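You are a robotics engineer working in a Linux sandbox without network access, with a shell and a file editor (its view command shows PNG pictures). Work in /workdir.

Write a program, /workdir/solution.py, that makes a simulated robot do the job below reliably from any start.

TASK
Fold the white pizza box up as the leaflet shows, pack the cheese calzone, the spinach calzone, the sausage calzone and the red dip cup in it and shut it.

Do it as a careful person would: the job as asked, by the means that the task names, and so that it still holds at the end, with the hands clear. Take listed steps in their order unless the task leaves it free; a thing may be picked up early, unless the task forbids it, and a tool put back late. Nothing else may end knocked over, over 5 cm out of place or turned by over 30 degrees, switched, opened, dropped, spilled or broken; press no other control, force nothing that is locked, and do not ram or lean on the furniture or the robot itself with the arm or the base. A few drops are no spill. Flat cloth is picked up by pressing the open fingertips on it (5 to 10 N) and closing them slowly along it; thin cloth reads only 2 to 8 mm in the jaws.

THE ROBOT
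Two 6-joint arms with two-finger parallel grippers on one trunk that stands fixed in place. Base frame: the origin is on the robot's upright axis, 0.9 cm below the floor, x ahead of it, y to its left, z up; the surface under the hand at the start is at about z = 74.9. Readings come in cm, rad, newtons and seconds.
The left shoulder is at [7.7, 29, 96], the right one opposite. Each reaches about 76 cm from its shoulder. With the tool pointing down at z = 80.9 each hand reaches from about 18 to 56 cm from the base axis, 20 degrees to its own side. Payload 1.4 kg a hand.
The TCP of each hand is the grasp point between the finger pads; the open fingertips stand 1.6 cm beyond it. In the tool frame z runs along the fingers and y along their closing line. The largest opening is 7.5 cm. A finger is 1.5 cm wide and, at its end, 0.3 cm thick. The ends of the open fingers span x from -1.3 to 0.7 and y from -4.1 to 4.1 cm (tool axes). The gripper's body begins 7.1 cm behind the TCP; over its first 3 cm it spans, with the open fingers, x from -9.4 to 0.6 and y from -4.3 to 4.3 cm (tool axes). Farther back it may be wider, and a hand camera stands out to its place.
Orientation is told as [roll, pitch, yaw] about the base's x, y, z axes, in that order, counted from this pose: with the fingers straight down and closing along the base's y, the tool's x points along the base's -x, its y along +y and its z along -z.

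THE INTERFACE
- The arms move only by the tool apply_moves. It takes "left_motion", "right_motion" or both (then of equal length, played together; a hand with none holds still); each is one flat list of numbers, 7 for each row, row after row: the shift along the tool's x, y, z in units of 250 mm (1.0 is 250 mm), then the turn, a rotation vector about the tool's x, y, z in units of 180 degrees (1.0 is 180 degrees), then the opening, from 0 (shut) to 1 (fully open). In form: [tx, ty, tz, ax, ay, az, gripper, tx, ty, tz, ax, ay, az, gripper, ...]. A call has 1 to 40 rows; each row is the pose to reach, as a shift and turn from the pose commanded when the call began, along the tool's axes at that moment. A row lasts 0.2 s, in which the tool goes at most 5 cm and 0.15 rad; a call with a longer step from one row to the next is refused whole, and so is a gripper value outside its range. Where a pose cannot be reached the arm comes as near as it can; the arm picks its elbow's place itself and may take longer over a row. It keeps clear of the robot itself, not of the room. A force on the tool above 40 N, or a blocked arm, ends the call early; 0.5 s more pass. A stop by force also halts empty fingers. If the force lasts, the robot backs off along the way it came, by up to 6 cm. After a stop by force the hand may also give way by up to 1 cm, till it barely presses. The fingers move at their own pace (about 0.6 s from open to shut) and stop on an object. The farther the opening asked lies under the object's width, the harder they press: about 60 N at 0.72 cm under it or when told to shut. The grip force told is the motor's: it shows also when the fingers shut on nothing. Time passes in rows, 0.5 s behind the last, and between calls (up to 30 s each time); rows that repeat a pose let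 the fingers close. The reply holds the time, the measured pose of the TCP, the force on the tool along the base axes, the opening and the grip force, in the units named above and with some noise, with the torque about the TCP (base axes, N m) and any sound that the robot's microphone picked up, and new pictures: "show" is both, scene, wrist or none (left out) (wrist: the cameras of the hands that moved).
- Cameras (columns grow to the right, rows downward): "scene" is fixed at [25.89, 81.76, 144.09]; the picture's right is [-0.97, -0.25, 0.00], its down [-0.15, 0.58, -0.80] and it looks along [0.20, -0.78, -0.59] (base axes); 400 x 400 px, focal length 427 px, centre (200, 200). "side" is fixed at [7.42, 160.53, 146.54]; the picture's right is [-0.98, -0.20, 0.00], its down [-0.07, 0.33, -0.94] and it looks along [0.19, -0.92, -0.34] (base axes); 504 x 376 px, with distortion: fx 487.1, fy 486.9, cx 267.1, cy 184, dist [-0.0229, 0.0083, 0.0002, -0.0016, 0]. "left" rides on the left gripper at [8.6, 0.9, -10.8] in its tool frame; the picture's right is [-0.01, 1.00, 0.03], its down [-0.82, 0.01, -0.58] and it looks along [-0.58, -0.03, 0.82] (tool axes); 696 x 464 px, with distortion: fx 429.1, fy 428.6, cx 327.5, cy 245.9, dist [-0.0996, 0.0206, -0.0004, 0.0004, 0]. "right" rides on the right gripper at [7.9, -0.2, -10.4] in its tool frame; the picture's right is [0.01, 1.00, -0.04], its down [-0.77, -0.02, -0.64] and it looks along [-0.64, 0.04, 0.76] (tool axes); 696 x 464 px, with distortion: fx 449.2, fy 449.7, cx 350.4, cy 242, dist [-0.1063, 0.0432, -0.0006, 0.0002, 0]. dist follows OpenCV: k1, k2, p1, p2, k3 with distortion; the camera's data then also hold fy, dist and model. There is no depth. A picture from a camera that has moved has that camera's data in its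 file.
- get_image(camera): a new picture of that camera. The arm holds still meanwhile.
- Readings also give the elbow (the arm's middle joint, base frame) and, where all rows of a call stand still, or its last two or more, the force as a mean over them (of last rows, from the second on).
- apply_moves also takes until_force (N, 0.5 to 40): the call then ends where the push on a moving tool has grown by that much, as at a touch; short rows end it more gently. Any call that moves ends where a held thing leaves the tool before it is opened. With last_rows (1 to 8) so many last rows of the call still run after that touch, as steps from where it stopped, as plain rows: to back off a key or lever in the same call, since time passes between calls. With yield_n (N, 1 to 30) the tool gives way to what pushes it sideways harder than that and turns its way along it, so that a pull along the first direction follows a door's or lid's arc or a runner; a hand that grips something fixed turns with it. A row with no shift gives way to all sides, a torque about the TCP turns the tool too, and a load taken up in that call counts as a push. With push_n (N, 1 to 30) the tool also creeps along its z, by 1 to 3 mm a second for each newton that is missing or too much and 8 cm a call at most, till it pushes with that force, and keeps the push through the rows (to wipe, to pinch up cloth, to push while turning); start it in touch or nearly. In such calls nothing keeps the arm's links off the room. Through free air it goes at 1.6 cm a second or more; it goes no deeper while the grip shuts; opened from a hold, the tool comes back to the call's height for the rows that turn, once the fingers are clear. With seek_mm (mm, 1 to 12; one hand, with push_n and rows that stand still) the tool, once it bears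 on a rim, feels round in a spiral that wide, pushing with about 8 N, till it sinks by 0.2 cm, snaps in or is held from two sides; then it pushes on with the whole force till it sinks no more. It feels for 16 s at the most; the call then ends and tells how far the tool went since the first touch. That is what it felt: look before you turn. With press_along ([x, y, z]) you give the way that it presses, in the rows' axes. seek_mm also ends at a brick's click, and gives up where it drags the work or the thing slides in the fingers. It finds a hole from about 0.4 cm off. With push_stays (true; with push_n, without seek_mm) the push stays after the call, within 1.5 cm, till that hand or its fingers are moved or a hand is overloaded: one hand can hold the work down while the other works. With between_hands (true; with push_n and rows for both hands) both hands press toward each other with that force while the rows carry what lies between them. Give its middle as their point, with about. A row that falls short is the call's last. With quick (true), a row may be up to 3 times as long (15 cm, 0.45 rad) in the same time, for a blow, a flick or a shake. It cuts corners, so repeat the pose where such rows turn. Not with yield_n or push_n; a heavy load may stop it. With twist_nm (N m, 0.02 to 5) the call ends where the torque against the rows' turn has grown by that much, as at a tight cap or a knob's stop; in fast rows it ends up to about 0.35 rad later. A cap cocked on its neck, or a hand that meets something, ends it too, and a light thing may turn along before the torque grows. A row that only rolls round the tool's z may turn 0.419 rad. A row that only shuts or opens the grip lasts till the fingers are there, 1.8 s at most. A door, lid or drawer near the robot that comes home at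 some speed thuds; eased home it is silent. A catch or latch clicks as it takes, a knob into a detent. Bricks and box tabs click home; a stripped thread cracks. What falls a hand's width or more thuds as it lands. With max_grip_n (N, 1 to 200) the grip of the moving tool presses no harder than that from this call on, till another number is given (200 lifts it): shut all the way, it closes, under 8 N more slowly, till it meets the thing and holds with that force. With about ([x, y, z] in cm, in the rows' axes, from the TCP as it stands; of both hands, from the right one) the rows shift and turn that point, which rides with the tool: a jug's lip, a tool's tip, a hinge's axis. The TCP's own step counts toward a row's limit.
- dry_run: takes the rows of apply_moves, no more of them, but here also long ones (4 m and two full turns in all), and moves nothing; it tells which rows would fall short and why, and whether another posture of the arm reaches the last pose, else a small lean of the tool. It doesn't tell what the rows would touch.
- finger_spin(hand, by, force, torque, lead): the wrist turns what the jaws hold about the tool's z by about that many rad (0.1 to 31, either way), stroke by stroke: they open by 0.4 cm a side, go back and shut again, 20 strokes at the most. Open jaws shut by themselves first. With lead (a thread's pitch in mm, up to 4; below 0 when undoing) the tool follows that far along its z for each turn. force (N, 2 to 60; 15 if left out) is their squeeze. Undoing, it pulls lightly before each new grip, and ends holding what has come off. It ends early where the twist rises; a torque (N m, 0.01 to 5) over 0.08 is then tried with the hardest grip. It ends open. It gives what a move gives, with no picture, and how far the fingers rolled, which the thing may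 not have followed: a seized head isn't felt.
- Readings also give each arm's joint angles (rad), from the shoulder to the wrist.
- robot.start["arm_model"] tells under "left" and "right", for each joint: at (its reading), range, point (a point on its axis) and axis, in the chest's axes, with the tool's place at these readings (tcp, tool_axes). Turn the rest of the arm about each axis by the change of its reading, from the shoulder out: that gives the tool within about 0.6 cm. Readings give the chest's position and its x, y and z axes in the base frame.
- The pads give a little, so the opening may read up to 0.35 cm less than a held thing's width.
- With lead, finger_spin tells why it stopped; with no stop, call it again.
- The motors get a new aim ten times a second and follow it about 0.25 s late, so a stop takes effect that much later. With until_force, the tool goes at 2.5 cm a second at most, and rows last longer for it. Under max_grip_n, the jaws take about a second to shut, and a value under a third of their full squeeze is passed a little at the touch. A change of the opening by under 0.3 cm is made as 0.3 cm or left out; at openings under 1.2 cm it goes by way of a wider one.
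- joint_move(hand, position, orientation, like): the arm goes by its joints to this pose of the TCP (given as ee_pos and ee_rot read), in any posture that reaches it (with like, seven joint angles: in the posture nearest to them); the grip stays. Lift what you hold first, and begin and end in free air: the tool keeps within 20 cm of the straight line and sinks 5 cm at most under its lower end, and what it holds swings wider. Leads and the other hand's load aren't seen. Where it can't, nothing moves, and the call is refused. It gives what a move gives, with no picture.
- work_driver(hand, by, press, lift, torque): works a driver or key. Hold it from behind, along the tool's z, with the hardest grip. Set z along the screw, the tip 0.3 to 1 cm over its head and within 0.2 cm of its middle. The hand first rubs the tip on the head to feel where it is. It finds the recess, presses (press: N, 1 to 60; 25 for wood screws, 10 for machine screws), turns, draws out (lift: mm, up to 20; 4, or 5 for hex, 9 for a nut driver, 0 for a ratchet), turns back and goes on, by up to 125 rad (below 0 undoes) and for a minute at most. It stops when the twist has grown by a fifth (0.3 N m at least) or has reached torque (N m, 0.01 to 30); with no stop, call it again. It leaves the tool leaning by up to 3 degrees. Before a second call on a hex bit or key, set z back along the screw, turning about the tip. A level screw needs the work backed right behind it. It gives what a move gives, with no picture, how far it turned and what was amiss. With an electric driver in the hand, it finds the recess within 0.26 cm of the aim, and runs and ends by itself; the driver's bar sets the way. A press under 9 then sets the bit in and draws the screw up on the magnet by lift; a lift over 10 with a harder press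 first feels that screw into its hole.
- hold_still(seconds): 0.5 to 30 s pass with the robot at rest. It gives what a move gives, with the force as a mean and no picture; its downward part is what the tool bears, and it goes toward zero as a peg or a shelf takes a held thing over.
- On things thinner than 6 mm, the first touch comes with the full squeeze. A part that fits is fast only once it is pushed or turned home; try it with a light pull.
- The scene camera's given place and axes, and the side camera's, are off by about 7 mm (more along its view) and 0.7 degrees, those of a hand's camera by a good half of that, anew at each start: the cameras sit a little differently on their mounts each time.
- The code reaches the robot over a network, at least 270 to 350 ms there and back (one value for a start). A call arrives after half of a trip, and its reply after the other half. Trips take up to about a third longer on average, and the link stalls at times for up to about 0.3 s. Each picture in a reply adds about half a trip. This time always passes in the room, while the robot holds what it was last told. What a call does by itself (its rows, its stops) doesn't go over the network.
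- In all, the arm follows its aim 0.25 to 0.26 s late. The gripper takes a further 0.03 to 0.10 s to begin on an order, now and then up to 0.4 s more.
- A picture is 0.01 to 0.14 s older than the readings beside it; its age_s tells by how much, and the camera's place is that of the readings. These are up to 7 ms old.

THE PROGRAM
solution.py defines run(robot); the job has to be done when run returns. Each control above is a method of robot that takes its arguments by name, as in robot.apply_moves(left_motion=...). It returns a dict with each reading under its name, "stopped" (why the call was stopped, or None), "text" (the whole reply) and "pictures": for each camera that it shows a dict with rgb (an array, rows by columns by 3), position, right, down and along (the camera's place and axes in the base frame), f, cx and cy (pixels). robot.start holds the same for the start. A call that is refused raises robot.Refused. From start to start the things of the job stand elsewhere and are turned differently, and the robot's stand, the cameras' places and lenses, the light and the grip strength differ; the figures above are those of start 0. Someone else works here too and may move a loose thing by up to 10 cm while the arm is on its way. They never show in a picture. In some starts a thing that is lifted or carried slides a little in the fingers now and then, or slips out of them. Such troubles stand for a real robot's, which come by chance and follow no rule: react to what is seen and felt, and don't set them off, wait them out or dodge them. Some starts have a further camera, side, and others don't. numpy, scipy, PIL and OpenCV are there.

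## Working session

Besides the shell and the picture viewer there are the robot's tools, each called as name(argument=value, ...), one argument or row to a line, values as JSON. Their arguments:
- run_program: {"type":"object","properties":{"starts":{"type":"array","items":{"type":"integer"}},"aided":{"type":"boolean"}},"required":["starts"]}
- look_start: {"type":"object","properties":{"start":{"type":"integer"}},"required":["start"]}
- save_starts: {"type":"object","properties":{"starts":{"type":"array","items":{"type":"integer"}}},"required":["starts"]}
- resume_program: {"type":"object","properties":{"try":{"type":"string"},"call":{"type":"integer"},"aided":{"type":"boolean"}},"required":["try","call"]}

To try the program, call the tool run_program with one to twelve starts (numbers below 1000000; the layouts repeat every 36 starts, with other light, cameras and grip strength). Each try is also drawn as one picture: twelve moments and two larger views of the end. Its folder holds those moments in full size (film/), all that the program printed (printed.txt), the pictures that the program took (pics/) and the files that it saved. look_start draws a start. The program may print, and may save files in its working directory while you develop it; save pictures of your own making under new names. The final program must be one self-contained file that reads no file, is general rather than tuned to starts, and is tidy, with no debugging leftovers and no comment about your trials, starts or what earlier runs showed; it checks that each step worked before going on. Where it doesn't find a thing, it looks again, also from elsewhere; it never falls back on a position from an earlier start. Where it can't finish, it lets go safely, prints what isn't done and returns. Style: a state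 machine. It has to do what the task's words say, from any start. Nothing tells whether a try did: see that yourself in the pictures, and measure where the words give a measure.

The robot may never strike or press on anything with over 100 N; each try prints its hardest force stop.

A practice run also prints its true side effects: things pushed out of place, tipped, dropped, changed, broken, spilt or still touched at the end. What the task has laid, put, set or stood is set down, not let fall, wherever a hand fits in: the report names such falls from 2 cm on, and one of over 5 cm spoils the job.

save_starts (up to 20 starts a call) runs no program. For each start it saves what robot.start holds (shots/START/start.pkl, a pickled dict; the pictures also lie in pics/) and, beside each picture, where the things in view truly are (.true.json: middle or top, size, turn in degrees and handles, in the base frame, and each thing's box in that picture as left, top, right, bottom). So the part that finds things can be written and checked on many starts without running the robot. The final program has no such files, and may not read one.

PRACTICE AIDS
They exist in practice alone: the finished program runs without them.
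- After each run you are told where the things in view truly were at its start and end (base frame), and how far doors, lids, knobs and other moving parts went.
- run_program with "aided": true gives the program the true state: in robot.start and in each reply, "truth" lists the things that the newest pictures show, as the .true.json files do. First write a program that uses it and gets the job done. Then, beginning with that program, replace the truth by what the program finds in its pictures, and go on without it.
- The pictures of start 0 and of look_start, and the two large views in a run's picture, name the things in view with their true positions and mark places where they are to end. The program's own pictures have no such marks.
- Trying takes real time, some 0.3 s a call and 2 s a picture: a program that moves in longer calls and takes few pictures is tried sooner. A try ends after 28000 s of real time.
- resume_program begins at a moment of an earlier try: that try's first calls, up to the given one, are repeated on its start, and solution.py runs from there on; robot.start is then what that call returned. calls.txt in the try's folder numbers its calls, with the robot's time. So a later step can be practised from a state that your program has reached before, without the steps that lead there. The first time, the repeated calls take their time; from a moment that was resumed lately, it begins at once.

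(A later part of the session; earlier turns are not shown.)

```bash
cd /workdir && ls && ls dev tools && wc -l dev/*.py && cat mk && cat dev/kin.py dev/cam.py
```

```text
__pycache__
dev
lp
mk
pics
runs
shots
solution.py
start0
tmp
tools
dev:
arm.py
arm0.py
box.py
calib.py
cam.py
cell0.py
e1.py
e2.py
e3.py
e4.py
e5.py
e6.py
e7.py
e8.py
e9.py
exp_cal.py
kin.py
log.py
ops0.py
ops1.py
ops2.py
pin0.py
see0.py
solid.py

tools:
mock.py
mont.py
util.py
  183 dev/arm.py
  219 dev/arm0.py
   87 dev/box.py
    8 dev/calib.py
   46 dev/cam.py
   76 dev/cell0.py
   22 dev/e1.py
   24 dev/e2.py
   26 dev/e3.py
   24 dev/e4.py
   19 dev/e5.py
   22 dev/e6.py
   13 dev/e7.py
   29 dev/e8.py
   25 dev/e9.py
   40 dev/exp_cal.py
  155 dev/kin.py
   33 dev/log.py
   48 dev/ops0.py
  104 dev/ops1.py
  173 dev/ops2.py
   36 dev/pin0.py
   94 dev/see0.py
   63 dev/solid.py
 1569 total
#!/bin/bash
cd /workdir; out=""; for f in "$@"; do cat dev/$f.py; echo; echo; done > solution.py; cat dev/log.py >> solution.py; python3 -m py_compile solution.py
import numpy as np
from scipy.spatial.transform import Rotation as Rot

DOWN = np.diag([-1.0, 1.0, -1.0])
SIDE = {"left": 1.0, "right": -1.0}
X, Y, Z = np.eye(3)
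TIP = np.array([0.1, 0.0, 1.5])
DEG = np.pi / 180


def unit(v):
    v = np.asarray(v, float)
    return v / np.linalg.norm(v)


def rot(v):
    """Rotation matrix of a rotation vector."""
    x, y, z = v
    a = np.sqrt(x * x + y * y + z * z)
    if a < 1e-12:
        return np.eye(3)
    k = np.array([[0, -z, y], [z, 0, -x], [-y, x, 0]]) / a
    return np.eye(3) + np.sin(a) * k + (1 - np.cos(a)) * (k @ k)


def rotvec(R):
    return Rot.from_matrix(R).as_rotvec()


def rz(a):
    return rot((0, 0, a))


def wrap(a):
    return (a + np.pi) % (2 * np.pi) - np.pi


def frame(R=None, p=(0, 0, 0)):
    T = np.eye(4)
    if R is not None:
        T[:3, :3] = R
    T[:3, 3] = p
    return T


def inv(T):
    return frame(T[:3, :3].T, -T[:3, :3].T @ T[:3, 3])


def apply(T, P):
    return np.asarray(P, float) @ T[:3, :3].T + T[:3, 3]


def pose_of(pos, rpy):
    return frame(Rot.from_euler("xyz", rpy).as_matrix() @ DOWN, pos)


def rpy_of(T):
    return Rot.from_matrix(T[:3, :3] @ DOWN).as_euler("xyz")


def hinge(point, axis, angle):
    R = rot(np.asarray(axis, float) * angle)
    return frame(R, point - R @ point)


def shift(*p):
    return frame(None, p)


def between(A, B, t):
    return frame(A[:3, :3] @ rot(t * rotvec(A[:3, :3].T @ B[:3, :3])), A[:3, 3] + t * (B[:3, 3] - A[:3, 3]))


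def apart(A, B):
    """Distance and angle between two poses."""
    return np.linalg.norm(A[:3, 3] - B[:3, 3]), np.arccos(np.clip((np.sum(A[:3, :3] * B[:3, :3]) - 1) / 2, -1, 1))


def cross(a, b):
    return np.array([a[1] * b[2] - a[2] * b[1], a[2] * b[0] - a[0] * b[2], a[0] * b[1] - a[1] * b[0]])


def aim(place, along, camera, point=TIP):
    """Tool pose that has its point at place, its fingers along one direction and its camera toward another."""
    z = unit(along)
    y = unit(cross(z, camera))
    R = np.array([cross(y, z), y, z]).T
    return frame(R, np.asarray(place, float) - R @ point)


class Chain:
    """Kinematics of one arm. Angles are kept as for the right arm; the left one's are mirrored."""

    UPPER, FORE, LINK = 26.4, np.array([24.5, 6.0]), 7.4
    WRIST = np.array([-4.4, 0.0, -16.63])
    FLANGE = np.array([[0.0, 0, 1], [0, 1, 0], [-1, 0, 0]])
    LIVE = [0, 1, 3, 4, 5, 6]
    ZERO = np.array([0, 0, 0, 0, np.pi / 2, 0])

    def __init__(self, name, model):
        s = -SIDE[name]
        self.sign = np.array([s, 1, 1, 1, s, s])
        self.base = np.array([6.0, 30.0 * SIDE[name], 96.0])
        ends = self.sign * (np.array(model["range"])[self.LIVE].T - self.ZERO)
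        self.low, self.high = ends.min(0), ends.max(0)

    def angles(self, reading):
        return self.sign * (np.array(reading)[self.LIVE] - self.ZERO)

    def reading(self, q):
        return np.insert(q * self.sign + self.ZERO, 2, 0.0)

    def joints(self, q):
        """Points on the six axes, the axes, and the tool's pose."""
        A = rz(q[0])
        y = A[:, 1]
        shoulder = self.base + 2.0 * A[:, 0]
        elbow = shoulder + self.UPPER * (A @ rot((0, q[1], 0)))[:, 2]
        B = A @ rot((0, q[1] + q[2] - np.pi / 2, 0))
        pitch = elbow + B @ (self.FORE[0], 0, self.FORE[1])
        C = B @ rot((0, q[3], 0))
        wrist = pitch + self.LINK * C[:, 0]
        D = C @ rz(-q[4])
        R = D @ rot((q[5], 0, 0)) @ self.FLANGE
        points = np.array([self.base, shoulder, elbow, pitch, wrist, wrist])
        return points, np.array([Z, y, y, y, -C[:, 2], D[:, 0]]), frame(R, wrist - R @ self.WRIST)

    def fk(self, q):
        return self.joints(q)[2]

    def jacobian(self, q):
        P, A, T = self.joints(q)
        return np.vstack([np.cross(A, T[:3, 3] - P).T, A.T])

    def ik(self, T):
        """Joint angles for tool poses (.., 4, 4), and how far (rad) they stay inside their ranges."""
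        R = T[..., :3, :3]
        x, y, z = np.moveaxis(T[..., :3, 3] + R @ self.WRIST - self.base, -1, 0)
        q0 = np.arctan2(y, x)
        M = R @ self.FLANGE.T
        c, s = np.cos(q0)[..., None], np.sin(q0)[..., None]
        ahead, aside = c * M[..., 0, :] + s * M[..., 1, :], c * M[..., 1, :] - s * M[..., 0, :]
        phi = np.arctan2(-M[..., 2, 0], ahead[..., 0])
        r = np.hypot(x, y) - 2.0 - self.LINK * np.cos(phi)
        h = z + self.LINK * np.sin(phi)
        fore = np.hypot(*self.FORE)
        c = (r * r + h * h - self.UPPER ** 2 - fore ** 2) / (2 * self.UPPER * fore)
        bend = np.arccos(np.clip(c, -1, 1))
        q1 = np.arctan2(r, h) - np.arctan2(fore * np.sin(bend), self.UPPER + fore * np.cos(bend))
        q2 = bend + np.arctan2(self.FORE[1], self.FORE[0])
        q = np.stack([q0, q1, q2, wrap(phi - q1 - q2 + np.pi / 2), -np.arcsin(np.clip(aside[..., 0], -1, 1)),
                      np.arctan2(-aside[..., 2], aside[..., 1])], -1)
        straight = np.where(c < 1, bend - 0.3, 0.7 - c)
        return q, np.minimum(np.minimum(q - self.low, self.high - q).min(-1), straight)
import cv2


class Shot:
    """A picture with its lens and the camera's pose (columns: right, down, along)."""

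    def __init__(self, pic):
        self.rgb = np.ascontiguousarray(pic["rgb"])
        self.K = np.array([[pic["f"], 0, pic["cx"] - 0.5], [0, pic.get("fy", pic["f"]), pic["cy"] - 0.5], [0, 0, 1]])
        self.dist = np.array(pic.get("dist", np.zeros(5)), float)
        u, _, vt = np.linalg.svd(np.array([pic["right"], pic["down"], pic["along"]], float).T)
        self.T = frame(u @ vt, pic["position"])
        self.size = np.array(self.rgb.shape[1::-1])
        self.grey = cv2.cvtColor(self.rgb, cv2.COLOR_RGB2GRAY).astype(np.float32)

    def pixels(self, C):
        """Pixels of points given in the camera's own frame; far outside for what is out of view."""
        z = np.maximum(C[..., 2], 1e-3)
        x, y = C[..., 0] / z, C[..., 1] / z
        k1, k2, p1, p2, k3 = self.dist
        r = np.minimum(x * x + y * y, 1.6)
        s = 1 + r * (k1 + r * (k2 + r * k3))
        u = x * s + 2 * p1 * x * y + p2 * (r + 2 * x * x)
        v = y * s + p1 * (r + 2 * y * y) + 2 * p2 * x * y
        uv = np.stack([self.K[0, 0] * u + self.K[0, 2], self.K[1, 1] * v + self.K[1, 2]], -1)
        return np.where(C[..., 2:] > 0.5, np.clip(uv, -9e3, 9e3), -9e3)

    def project(self, P, T=None):
        return self.pixels(apply(inv(self.T if T is None else T), P))

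    def rays(self, uv, T=None):
        xy = cv2.undistortPoints(np.asarray(uv, float).reshape(-1, 1, 2), self.K, self.dist)[:, 0]
        return np.c_[xy, np.ones(len(xy))] @ (self.T if T is None else T)[:3, :3].T

    def on_level(self, uv, z, T=None):
        T = self.T if T is None else T
        d = self.rays(uv, T)
        return T[:3, 3] + d * ((z - T[2, 3]) / np.minimum(d[:, 2], -1e-3))[:, None]

    def inside(self, uv, margin=2):
        return ((uv > margin) & (uv < self.size - 1 - margin)).all(-1)


def sample(image, uv):
    uv = np.asarray(uv, np.float32)
    return cv2.remap(image, uv[..., 0], uv[..., 1], cv2.INTER_LINEAR, borderMode=cv2.BORDER_REPLICATE)
```

```bash
cd /workdir && cat dev/box.py dev/solid.py dev/arm.py
```

```text
CARD = 0.28


def both(half):
    """An outline that is symmetric in x, from its half at x > 0 (listed by rising y)."""
    return half + [(-x, y) for x, y in half[::-1]]


def _panels():
    """name: (parent, point on the crease, crease axis, outline), all on the flat blank."""
    P = {
        "base": (None, (0, 0), (1, 0), both([(10.16, -10.66), (10.16, 10.66)])),
        "front": ("base", (0, -10.66), (-1, 0), both([(10.3, -15.97), (10.3, -10.66)])),
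        "rim": ("front", (0, -15.97), (-1, 0), both([(10.0, -16.65), (10.0, -15.97)])),
        "inner": ("rim", (0, -16.65), (-1, 0), both([(4.0, -21.92), (4.15, -22.2), (7.25, -22.2),
                                                     (7.4, -21.92), (9.7, -21.92), (9.95, -16.65)])),
        "back": ("base", (0, 10.66), (1, 0), both([(10.16, 10.66), (10.16, 15.96)])),
        "lid": ("back", (0, 15.96), (1, 0), both([(9.7, 15.96), (9.7, 36.26)])),
        "flap": ("lid", (0, 36.26), (1, 0), both([(9.15, 36.26), (7.95, 40.72)])),
    }
    side = [(10.16, -10.32), (15.48, -10.32), (15.48, 10.32), (10.16, 10.32)]
    ear = [(10.45, 10.32), (15.28, 10.32), (15.28, 14.35), (14.25, 16.3), (10.45, 16.3)]
    wing = [(9.7, 16.7), (10.6, 16.85), (11.5, 17.35), (12.4, 18.3), (13.25, 19.6), (14.12, 21.45),
            (14.12, 33.9), (9.7, 35.45)]
    for s, tag in ((1, "+"), (-1, "-")):
        P["side" + tag] = ("base", (10.16 * s, 0), (0, -s), [(x * s, y) for x, y in side][::s])
        P["wing" + tag] = ("lid", (9.7 * s, 0), (0, -s), [(x * s, y) for x, y in wing][::s])
        for e, end in ((1, "back ear"), (-1, "front ear")):
            P[end + tag] = ("side" + tag, (0, 10.32 * e), (e, 0), [(x * s, y * e) for x, y in ear][::s * e])
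    return {n: (a, np.r_[p, 0.0], np.r_[d, 0.0], np.array(o)) for n, (a, p, d, o) in P.items()}


PANELS = _panels()
SLOTS = [np.array([(3.8, -10.25), (7.4, -10.25), (7.4, -9.8), (3.8, -9.8)]) - (dx, 0) for dx in (0, 11.2)]


def unfold(angles):
    """Pose of each panel (flat blank -> box frame) for these crease angles, in degrees."""
    T = {}
    for name, (parent, point, axis, _) in PANELS.items():
        T[name] = T[parent] @ hinge(point, axis, np.radians(angles.get(name, 0.0))) if parent else np.eye(4)
    return T


def within(outline, P):
    """Which of the points P (.., 2) lie inside the outline."""
    x, y = P[..., 0], P[..., 1]
    hit = np.zeros(x.shape, bool)
    for (ax, ay), (bx, by) in zip(outline, np.roll(outline, -1, 0)):
        if ay != by:
            hit ^= ((ay > y) != (by > y)) & (x < ax + (y - ay) * (bx - ax) / (by - ay))
    return hit


def rim_points(outline, step, inset=0.35):
    """Points along an anticlockwise outline, with their outward normals."""
    P, N = [], []
    for a, b in zip(outline, np.roll(outline, -1, 0)):
        length = np.linalg.norm(b - a)
        if length > 2 * inset:
            t = (b - a) / length
            for s in np.linspace(inset, length - inset, max(1, int(length / step))):
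                P.append(a + t * s)
                N.append((t[1], -t[0]))
    return np.array(P), np.array(N)


def crease(name, angles={}):
    """Frame on a panel's crease, in the box frame: x runs on from the parent panel, y along the crease."""
    parent, point, axis, _ = PANELS[name]
    return unfold(angles)[parent] @ frame(np.array([cross(Z, axis), -axis, Z]).T, point)


def bent(degrees):
    """The turn of a panel about its crease, in the crease's frame."""
    return frame(rot((0, -degrees * DEG, 0)))


def depth_of(name):
    """How far a panel reaches from its crease."""
    _, point, axis, outline = PANELS[name]
    return ((outline - point[:2]) @ cross(Z, axis)[:2]).max()


def box_blocks(B, angles):
    return {n: (B @ T, np.r_[PANELS[n][3].min(0), -CARD / 2], np.r_[PANELS[n][3].max(0), CARD / 2])
            for n, T in unfold(angles).items()}
from scipy.spatial.distance import cdist


def _finger():
    """Spheres (x, y outward from the pad, z, radius) that fill one finger."""
    S = []
    for z, back, thick in ((1.3, -0.4, 0.3), (0.8, -0.8, 0.34), (0.1, -1.3, 0.45), (-0.8, -2.2, 0.65), (-1.9, -3.3, 0.9),
                           (-3.2, -4.9, 1.3), (-4.6, -7.5, 1.7), (-6.0, -9.4, 2.2)):
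        r = thick / 2
        S += [(x, r, z, r) for x in np.linspace(0.7 - r, back + r, int((0.7 - back) / (1.4 * thick)) + 2)]
    return np.array(S)


FINGER = _finger()
PALM = np.array([(-4.4, 0, z, 3.0) for z in (-11.0, -13.5, -16.0, -18.5)]
                + [(x, y, -8.1, 1.2) for x in (-8.3, -5.7, -3.1, -0.5) for y in (-3.3, -1.1, 1.1, 3.3)]
                + [(x, 0, -12.3, 0.7) for x in (0.0, 2.0, 4.0, 6.0)] + [(8.8, 0, -11.6, 2.0), (-8.3, 0, -10, 1.5)])


def hand_spheres(width):
    """Spheres of the whole hand in the tool frame, the fingers first."""
    one = FINGER + (0, width / 2, 0, 0)
    return np.vstack([one, one * (1, -1, 1, 1), PALM])


def arm_spheres(chain, q, width):
    """Spheres of the hand, the upper arm, the forearm and the wrist, in the base frame."""
    P, A, T = chain.joints(q)
    hand = hand_spheres(width)
    knee = P[2] + rot(A[1] * -1.33) @ unit(P[3] - P[2]) * 6.0
    t = np.linspace(0, 1, 7)[:, None]
    links = np.vstack([P[1] + t[1:] * (P[2] - P[1]), knee + t * (P[3] - knee),
                       P[4] - A[4] * 6.5, P[3] - A[4] * 3.0 + 0.3 * (P[4] - P[3])])
    radii = np.r_[[4.0] * 6, 4.0, [3.4] * 5, 3.8, 3.6, 3.0]
    return np.vstack([np.c_[apply(T, hand[:, :3]), hand[:, 3]], np.c_[links, radii]])


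BULK = np.r_[np.tile(FINGER[:, 2] < -2.5, 2), np.ones(len(PALM) + 15, bool)]


def gap_between(A, B):
    return (cdist(A[:, :3], B[:, :3]) - A[:, 3:] - B[:, 3]).min()


class Blocks:
    """Obstacles as turned blocks, each given as (pose, low corner, high corner)."""

    def __init__(self, blocks):
        self.R = np.array([T[:3, :3] for T, _, _ in blocks])
        self.middle = np.array([apply(T, np.add(a, b) / 2) for T, a, b in blocks])[:, None]
        self.half = np.array([np.subtract(b, a) / 2 for _, a, b in blocks])[:, None]

    def gaps(self, S):
        """Distance of every sphere from every block."""
        d = np.abs((S[:, :3] - self.middle) @ self.R) - self.half
        return np.linalg.norm(np.maximum(d, 0), axis=-1) + np.minimum(d.max(-1), 0) - S[:, 3]

    def gap(self, S):
        return self.gaps(S).min()


TRUNK = [(np.eye(4), (-8, -44, 80), (16.5, 44, 86.8)), (np.eye(4), (-8, -7, 0), (8, 7, 81)),
         (np.eye(4), (-3, -3, 80), (3, 3, 200))]
class Fault(Exception):
    """A step did not go as planned."""


class Arm:
    """Moves one arm. Poses are true ones; the motors' friction and the reading's error are allowed for."""

    DEAD = np.array([0.003, 0.026, 0.018, 0.020, 0.018, 0.013])
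    STIFF = np.array([80.0, 80, 80, 15, 10, 10])

    def __init__(self, cell, name):
        self.cell, self.name = cell, name
        self.chain = Chain(name, cell.robot.start["arm_model"][name])
        self.err = Errors(self.chain)
        self.mount = None
        self.update(cell.robot.start)
        self.grip = self.width / 7.5
        self.restart()

    def restart(self):
        self.cmd, self.goal = self.read.copy(), self.q.copy()
        self.way, self.trim, self.load = np.zeros(6), np.zeros(6), np.zeros(6)

    def accept(self):
        """Takes the place where the arm has got to as its goal."""
        self.goal, self.trim = self.q.copy(), np.zeros(6)

    def update(self, reply):
        if self.name + "_ee_pos" in reply:
            self.read = pose_of(reply[self.name + "_ee_pos"], reply[self.name + "_ee_rot"])
            self.q = self.chain.ik(self.read)[0]
            self.width = reply[self.name + "_grip_width"]
            self.squeeze = reply[self.name + "_gripper_force"]
            self.force = np.array(reply[self.name + "_contact_force"])

    @property
    def other(self):
        return self.cell.arms["left" if self.name == "right" else "right"]

    def pose(self):
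        return self.err.true(self.read)

    def spheres(self):
        return arm_spheres(self.chain, self.chain.ik(self.pose())[0], self.width)

    def aims(self, Q, push=(0, 0, 0), spot=TIP):
        """Poses to command for these joint angles, so that the tool's spot pushes with that force."""
        out, before = [], self.load
        for k, q in enumerate(Q):
            way = np.clip(self.way + (q - self.goal) / 0.003, -1, 1)
            full = np.r_[push, cross(self.chain.fk(q)[:3, :3] @ spot, push)]
            load = before + (full - before) * min(1, (k + 1) / min(len(Q), 3))
            # Under a hard push the motors take up their friction slowly, or the force read jumps.
            n = int(np.abs(way - self.way)[:3].max() / 0.6) + 1 if np.linalg.norm(push) > 10 else 1
            for t in np.arange(1, n + 1) / n:
                p, w, f = (a + t * (b - a) for a, b in ((self.goal, q), (self.way, way), (self.load, load)))
                strain = self.chain.jacobian(p).T @ f / 100 / self.STIFF
                out.append(self.chain.fk(p + w * self.DEAD + self.trim + strain))
            self.goal, self.way, self.load = q, way, load
        return out

    def join(self, aims):
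        """Fills in aims where a step would be too long for one row."""
        out = []
        for A, B in zip([self.cmd] + aims, aims):
            d, a = apart(A, B)
            n = int(max(d / 4.8, a / 0.145)) + 1
            out += [between(A, B, (i + 1) / n) for i in range(n)]
        return out

    def send(self, aims, width=None, hold=1, loose=False, **options):
        """Plays the aims. The opening goes to width (cm), or through a list of widths."""
        aims = self.join(aims + [aims[-1] if aims else self.cmd] * hold)
        grips = np.atleast_1d(self.grip if width is None else np.divide(width, 7.5))
        grips = np.interp(np.arange(len(aims)), np.linspace(0, max(len(aims) - hold - 1, 1), len(grips)), grips)
        show = options.pop("show", "none")
        for k in range(0, len(aims), 40):
            rows = []
            for T, self.grip in zip(aims[k:k + 40], grips[k:]):
                D = inv(self.cmd) @ T
                rows += [*(D[:3, 3] / 25), *(rotvec(D[:3, :3]) / np.pi), self.grip]
            reply = self.cell.call("apply_moves", **{self.name + "_motion": [float(v) for v in rows]},
                                   show=show if k + 40 >= len(aims) else "none", **options)
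            self.cmd = T
            if "held thing left" in (reply["stopped"] or "") and loose:
                self.cmd = self.read.copy()
                done = int(reply["stopped"].split("row ")[1].split()[0])
                rest = aims[min(k + done, len(aims) - 1):]
                return self.send(rest, grips[min(k + done, len(aims) - 1):] * 7.5, 0, loose, show=show, **options)
            if reply["stopped"] or "out of reach" in reply["text"]:
                self.restart()
                raise Fault(f"{self.name} arm: " + (reply["stopped"] or reply["text"].split("out of reach")[1][:150]))
        return reply

    def line(self, poses, step=1.5, turn=0.1, push=(0, 0, 0), spot=TIP, **options):
        """Straight lines through the poses."""
        path, A = [], self.chain.fk(self.goal)
        for T in np.reshape(poses, (-1, 4, 4)):
            B = self.err.read(T)
            d, a = apart(A, B)
            n = int(max(d / step, a / turn) - 1e-6) + 1
            path += [between(A, B, (i + 1) / n) for i in range(n)]
            A = B
        Q, room = self.chain.ik(np.array(path))
        if room.min() < 0.0:
            raise Fault(f"{self.name} arm: the way is out of its range {Q[room.argmin()].round(2)}")
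        return self.send(self.aims(Q, push, spot), **options)

    def jaws(self, width, rows=3, **options):
        return self.send([], width, rows, **options)

    def settle(self, within=0.12, tries=3, keep=False):
        """Takes out what the arm has stayed short of its goal."""
        for _ in range(tries):
            d, a = apart(self.read, self.chain.fk(self.goal))
            if d < within and a < 0.015:
                break
            short = self.goal - self.q
            self.trim = self.trim + short * (np.abs(short) > 0.0015)
            self.way = np.where(np.abs(short) > 0.003, np.sign(short), self.way)
            self.send(self.aims([self.goal], self.load[:3] * keep))

    def go(self, T, width=None, **options):
        """Goes to a pose through free air."""
        end, room = self.chain.ik(self.err.read(T))
        if room < 0:
            raise Fault(f"{self.name} arm: the pose is out of its range {end.round(2)}")
        gap = self.cell.gauge(self, max(self.width, width or 0))
        self.trim = np.zeros(6)
        Q = [q for a, b in self.route(self.goal, end, gap) for q in self.steps(a, b, 3.4, 0.115)]
        return self.send(self.aims(Q), width, **options)

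    def steps(self, a, b, step, turn):
        T = [self.chain.fk(a + (b - a) * t) for t in np.linspace(0, 1, 5)]
        d, w = np.max([apart(A, B) for A, B in zip(T, T[1:])], 0) * 4
        n = int(max(d / step, w / turn)) + 1
        return [a + (b - a) * (i + 1) / n for i in range(n)]

    def route(self, start, end, gap):
        """Legs in joint space that keep clear of everything; the ends may lie closer than the rest."""
        ends = [(self.chain.fk(q), min(gap(q) - 0.3, 2.5)) for q in (start, end)]

        def free(q):
            T = self.chain.fk(q)
            return gap(q) > min([2.5] + [g + 0.2 * apart(T, E)[0] for E, g in ends])

        def clear(a, b):
            Q = self.steps(a, b, 1.5, 0.08)
            return all(free(q) for q in Q[len(Q) // 2::4] + Q)

        def raised(q, T):
            ways = [T @ shift(0, 0, -back) for back in (0, 4)]
            Q, room = self.chain.ik(np.array([shift(0, 0, up) @ A for up in (5, 10) for A in ways]))
            return [p for p in Q[room > 0.05] if clear(q, p)]

        if clear(start, end):
            return [(start, end)]
        trees = [[[q]] + [[q, p] for p in raised(q, T)] for q, (T, _) in zip((start, end), ends)]
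        for a in trees[0]:
            for b in trees[1]:
                if clear(a[-1], b[-1]):
                    return list(zip(a + b[::-1], (a + b[::-1])[1:]))
        rng = np.random.default_rng(0)
        for k in range(1500):
            target = np.clip(start + (end - start) * rng.random() + rng.normal(0, 0.6, 6),
                             self.chain.low + 0.1, self.chain.high - 0.1)
            joined = []
            for tree in trees[::1 if k % 2 else -1]:
                near = min(tree, key=lambda p: np.linalg.norm(p[-1] - target))
                if not joined:
                    target = near[-1] + (target - near[-1]) * min(1, 0.7 / np.linalg.norm(target - near[-1]))
                if self.chain.ik(self.chain.fk(target))[1] < 0.05 or not clear(near[-1], target):
                    break
                tree.append(near + [target])
                joined.append(tree)
            if len(joined) == 2:
                nodes, legs = trees[0][-1] + trees[1][-1][-2::-1], []
                while len(nodes) > 1:
                    far = next(j for j in range(len(nodes) - 1, 0, -1) if j == 1 or clear(nodes[0], nodes[j]))
                    legs.append((nodes[0], nodes[far]))
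                    nodes = nodes[far:]
                return legs
        raise Fault(f"{self.name} arm: no free way")
```

```bash
cd /workdir && cat dev/see0.py dev/cell0.py dev/log.py
```

```text
CORNER = np.array([0.7, 0.0, 1.35])


def flat_edges(ang={}):
    P, N = [], []; U = unfold(ang)
    for n, (_, _, _, o) in PANELS.items():
        if U[n][2, 2] < .9995: continue
        p, m = rim_points(o, 0.5)
        ok = ~np.any([within(v[3], p + 0.9 * m) for v in PANELS.values()], 0)
        P.append(p[ok]); N.append(m[ok])
    for o in SLOTS:
        p, m = rim_points(o, 0.4); P.append(p); N.append(-m)
    P, N = np.vstack(P), np.vstack(N)
    return np.c_[P, np.full(len(P), CARD / 2)], np.c_[N, np.zeros(len(P))]


def fit_flat(sh, C, ang={}, rs=(45, 30, 20, 12, 6, 4, 3)):
    from scipy.optimize import least_squares
    P0, N = flat_edges(ang)
    g = cv2.GaussianBlur(sh.grey, (0, 0), 0.8)
    for r in rs:
        P = P0.copy()
        P[((C[:3, 3] - P) * N).sum(1) > 0, 2] *= EDGE_SIDE
        uv = sh.project(P, C); t = sh.project(P + 0.1 * np.cross(Z, N), C) - uv; n = np.c_[t[:, 1], -t[:, 0]]; n /= np.linalg.norm(n, axis=1)[:, None] + 1e-9
        n *= np.sign(((sh.project(P + 0.1 * N, C) - uv) * n).sum(1))[:, None]
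        s = np.arange(-r - 3, r + 3.1, 0.5)
        S = uv[:, None] + n[:, None] * s[None, :, None]
        v = sample(g, S); d = (v[:, :-4] - v[:, 4:])[:, 4:-4]; ss = s[6:-6]
        d = d * (v[:, 12:] > 50) * (v[:, :-12] > 150) * sh.inside(S[:, 6:-6], 4)
        k = d.argmax(1); ok = (d.max(1) > 15) & sh.inside(uv, 5)
        w = np.exp(-(np.arange(len(ss))[None] - k[:, None]) ** 2 / 18) * np.maximum(d, 0) ** 2
        tgt = uv + n * ((w * ss).sum(1) / (w.sum(1) + 1e-9))[:, None]
        if ok.sum() < 30: return C, 0, 9
        f = lambda x: np.r_[((sh.project(P[ok], C @ frame(rot(x[:3]), x[3:])) - tgt[ok]) * n[ok]).sum(1), x[3:] * (2 if r > 10 else .2)]
        o = least_squares(f, np.zeros(6), loss='cauchy', f_scale=max(r / 8, .7), x_scale=[.03] * 3 + [1] * 3)
        C = C @ frame(rot(o.x[:3]), o.x[3:])
    e = np.abs(o.fun[:-3])
    return C, (e < 1.5).sum(), np.median(e)
EDGE_SIDE = 1


def find_tip(sh, M, p):
    C = inv(M)
    c = sh.pixels(apply(C, p)); d = unit(sh.pixels(apply(C, p + np.array([0.4, 0, .6]))) - c); n = np.array([-d[1], d[0]])
    a, b = np.meshgrid(np.arange(-60, 40, .5), np.arange(-45, 45, .5), indexing='ij')
    g = sample(sh.grey, c + a[..., None] * d + b[..., None] * n)
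    dark = np.median(g[:10][g[:10] <= np.percentile(g[:10], 25)]); bright = np.median(g[-60:])
    if bright < dark + 50: return None
    m = cv2.morphologyEx((g < (dark + bright) / 2).astype(np.uint8), cv2.MORPH_OPEN, np.ones((5, 5), np.uint8))
    k, lab = cv2.connectedComponents(m)
    if not lab[0].any(): return None
    m = lab == np.bincount(lab[0][lab[0] > 0]).argmax()
    top = np.nonzero(m.any(1))[0].max()
    if top > 190 or m[top - 8].sum() > 34: return None
    return c + (a[top, 0] + .25) * d + (-45 + np.nonzero(m[top - 4])[0].mean() * .5) * n


def mount_shift(sh, M):
    from scipy.optimize import least_squares
    P = CORNER + [[0, 3.85, 0], [0, -3.85, 0]]
    u = [find_tip(sh, M, p) for p in P]
    if u[0] is None or u[1] is None: return None
    o = least_squares(lambda x: (sh.pixels(apply(inv(M), P + x)) - u).ravel(), np.zeros(3))
    return -o.x if np.abs(o.fun).max() < 3 else None


class Errors:
    """True tool pose against the one read, learnt from measurements (a Gaussian process)."""
    def __init__(s, chain):
        s.c = chain; s.data = []; s.alpha = None
    def basis(s, T):
        J = s.c.jacobian(s.c.ik(T)[0]); R = T[:3, :3]; O = np.zeros((3, 3)); I = np.eye(3)
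        return np.hstack([J * np.r_[0, 0, 0, 1, 1, 1][:, None] * .04, J * .008, np.r_[R, O] * .2, np.r_[I, O] * .5, np.r_[O, R] * .01])
    def kernel(s, Ta, Ba, Tb, Bb):
        d = np.sum((Ta[:3, 3] - Tb[:3, 3]) ** 2) / 20 ** 2 + np.sum((Ta[:3, :3] - Tb[:3, :3]) ** 2) / 2 / 1.0 ** 2
        return Ba @ Bb.T + np.exp(-d / 2) * np.diag(np.r_[[.3] * 3, [.008] * 3] ** 2)
    def add(s, T, H, y, sd):
        s.data.append((T, s.basis(T), H, y, sd))
        K = np.block([[a[2] @ s.kernel(a[0], a[1], b[0], b[1]) @ b[2].T for b in s.data] for a in s.data])
        s.alpha = np.linalg.solve(K + np.diag(np.concatenate([d[4] for d in s.data]) ** 2), np.concatenate([d[3] for d in s.data]))
    def add_pose(s, T, true):
        s.add(T, np.eye(6), np.r_[true[:3, 3] - T[:3, 3], rotvec(true[:3, :3] @ T[:3, :3].T)], np.r_[[.1] * 3, [.004] * 3])
    def twist(s, T):
        if not s.data: return np.zeros(6)
        B = s.basis(T)
        return np.hstack([s.kernel(T, B, d[0], d[1]) @ d[2].T for d in s.data]) @ s.alpha
    def true(s, T):
        e = s.twist(T)
        return frame(rot(e[3:]) @ T[:3, :3], T[:3, 3] + e[:3])
    def read(s, T):
        e = s.twist(T)
        return frame(rot(-e[3:]) @ T[:3, :3], T[:3, 3] - e[:3])


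NAMES = {'right side': 'side+', 'left side': 'side-', 'front wall': 'front', 'wall top': 'rim', 'inner wall': 'inner', 'back wall': 'back', 'lid': 'lid', 'lid flap': 'flap',
         'right lid wing': 'wing+', 'left lid wing': 'wing-', 'right front ear': 'front ear+', 'left front ear': 'front ear-', 'right back ear': 'back ear+', 'left back ear': 'back ear-'}
import itertools, heapq
VERB = 0


class Cell:
    def __init__(s, robot):
        s.robot = robot; s.ang = {n: 0.0 for n in PANELS}; s.B = None; s.things = {}; s.truth(robot.start)
        s.arms = {n: Arm(s, n) for n in SIDE}; s.L = s.arms['left']; s.R = s.arms['right']
        s.table = s.B[2, 3] - CARD / 2
    def truth(s, o):
        T = {t['name']: t for t in o.get('truth', [])}; s.seen = {}
        for k, v in NAMES.items():
            if 'white pizza box ' + k in T: s.seen[v] = s.ang[v] = T['white pizza box ' + k]['now']
        for n, t in T.items():
            if 'pizza' not in n and 'size' in t: s.things[n] = (frame(rz(t['yaw'] * DEG), t['centre']), -np.array(t['size']) / 2, np.array(t['size']) / 2)
        b = T.get('white pizza box')
        if b:
            s.b = b; a = np.radians(b['yaw']); ax = [np.angle(complex(*T['white pizza box ' + k]['pivot'][:2]) - complex(*b['centre'][:2])) - o for k, o in (('back wall', np.pi / 2), ('front wall', -np.pi / 2), ('right side', 0), ('left side', np.pi)) if 'white pizza box ' + k in T]
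            if ax: a += np.mean(wrap(np.array(ax) - a)) * len(ax) / (len(ax) + 1)
            s.B = frame(rz(a), [*b['centre'][:2], (b['centre'][2] + sum(b['foot_top_z'])) / 3 if s.B is None else s.B[2, 3]])
    def call(s, name, **kw):
        o = getattr(s.robot, name)(**kw); s.truth(o); s.o = o
        for a in s.arms.values(): a.update(o)
        for l in o['text'].split('\n'):
            if 'sound' in l or 'hear' in l or 'click' in l: print('   ##', l)
        return o
    def say(s, tag, *arms, pt=TIP, only=None):
        print(f'[{s.robot.n}]', tag, *s.b['centre'], s.b['yaw'], s.b['tilt'], '|', *[f'{k}={v:.0f}' for k, v in sorted(s.seen.items()) if abs(v) > 1.5 and (only is None or k in only)],
              *[f'| {a.name[0]} {apply(inv(s.B) @ a.pose(), pt).round(1)} F{(s.B[:3,:3].T@a.force).round(0)} w{a.width}' for a in arms])
    def fixed(s):
        return TRUNK + list(s.things.values())
    def gauge(s, arm, width):
        blocks = Blocks(s.fixed() + list(box_blocks(s.B, s.ang).values())); other = arm.other.spheres()
        def gap(q):
            S = arm_spheres(arm.chain, q, width)
            return min(blocks.gap(S), (S[:, 2] - S[:, 3]).min() - s.table, gap_between(S[BULK], other[BULK]) - .5, gap_between(S[-17:-16], S[-15:-3]))
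        return gap
    def choose(s, options, width=3.0, hands=SIDE, B=None):
        """options: {key: poses in the box frame}. Returns the best (arm, key)."""
        keys = list(options); P = (s.B if B is None else B) @ np.array([options[k] for k in keys]); blocks = Blocks(s.fixed()); found = []
        for h in hands:
            Q, room = s.arms[h].chain.ik(P); room = np.where(np.abs(np.diff(Q, axis=1)).max((1, 2), initial=0) < 2, room.min(1), -1)
            found += [(min(room[i] / .35, 1) - .003 * np.abs(k[0]), h, k, Q[i]) for i, k in enumerate(keys) if room[i] > .03]
        best = (0, None, None)
        for top, h, k, Q in sorted(found, key=lambda f: -f[0]):
            if top <= best[0]: break
            S = np.vstack([arm_spheres(s.arms[h].chain, q, width)[BULK] for q in Q])
            v = min(top, (blocks.gap(S) - 1) / 2.5, ((S[:, 2] - S[:, 3]).min() - s.table - .4) / 1.2)
            if v > best[0]: best = (v, s.arms[h], k)
        if best[1] is None: raise Fault('no way')
        if VERB: print('choose', round(best[0], 2), best[1].name, best[2])
        return best[1:]
    def look(s, a, o=None):
        sh = Shot((o or s.call('get_image', camera=a.name))['pictures'][a.name]); M = inv(a.read) @ sh.T
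        if a.width > 7.3 and a.mount is None: a.mount = mount_shift(sh, M)
        if a.mount is None: print('no mount'); return
        M = shift(*a.mount) @ M
        C, n, m = fit_flat(sh, inv(s.B) @ a.pose() @ M, s.ang)
        true = s.B @ C @ inv(M)
        if not (n > 45 and m < .5) or VERB: print('look', a.name, n, round(m, 2), (true[:3, 3] - a.pose()[:3, 3]).round(2), np.degrees(rotvec(true[:3, :3] @ a.pose()[:3, :3].T)).round(1))
        if n > 45 and m < .5 and apart(true, a.pose())[1] < .12: a.err.add_pose(a.read, true)
    def park(s, a):
        a.go(pose_of([27, 44 * SIDE[a.name], 97], [0, -.15, .5 * SIDE[a.name]]), 7.5)
    def at(s, *a):
        return s.B @ aim(*a)
    def dump(s):
        import pickle
        pickle.dump(({n: {k: v for k, v in a.__dict__.items() if k not in ('cell', 'chain', 'err')} | {'data': a.err.data, 'alpha': a.err.alpha} for n, a in s.arms.items()}, s.ang, s.things, s.B, s.b), open(f'state{s.robot.n}.pkl', 'wb'))
        print('dump', s.robot.n)
    def load(s, blob):
        import pickle, base64
        A, s.ang, s.things, s.B, s.b = pickle.loads(base64.b64decode(blob))
        for n, d in A.items():
            a = s.arms[n]; a.err.data = d.pop('data'); a.err.alpha = d.pop('alpha'); a.__dict__.update(d)
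import pickle as _pk, cv2 as _cv, time as _time


class Logged:
    """Development only: records every call and reply."""
    def __init__(s, robot):
        s._r = robot; s.start = robot.start; s.Refused = robot.Refused; s.log = []; s.n = 0; s.tag = ''
        s._add('start', {}, robot.start)
    def _add(s, name, kw, o):
        d = {k: v for k, v in o.items() if k not in ('pictures',)}
        d['pictures'] = {}
        for c, p in (o.get('pictures') or {}).items():
            p = dict(p); p['png'] = _cv.imencode('.jpg', p.pop('rgb')[:, :, ::-1], [_cv.IMWRITE_JPEG_QUALITY, 98, _cv.IMWRITE_JPEG_SAMPLING_FACTOR, _cv.IMWRITE_JPEG_SAMPLING_FACTOR_444])[1]; d['pictures'][c] = p
        s.log.append(dict(n=s.n, call=name, kw=kw, out=d, tag=s.tag))
    def note(s, **kw): s.log[-1].setdefault('note', {}).update(kw)
    def save(s): _pk.dump(s.log, open('log.pkl', 'wb'))
    def __getattr__(s, name):
        f = getattr(s._r, name)
        def g(**kw):
            o = f(**kw); s.n += 1; s._add(name, kw, o); return o
        return g


def run(robot):
    import traceback
    r = Logged(robot)
    t = _time.process_time()
    try:
        main(r)
    except Exception:
        print(*[l for l in traceback.format_exc().split("\n") if l.strip(" ~^")][-9:],sep="\n")
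    r.save()
    print('calls', r.n, 'cpu', round(_time.process_time() - t, 1))
```

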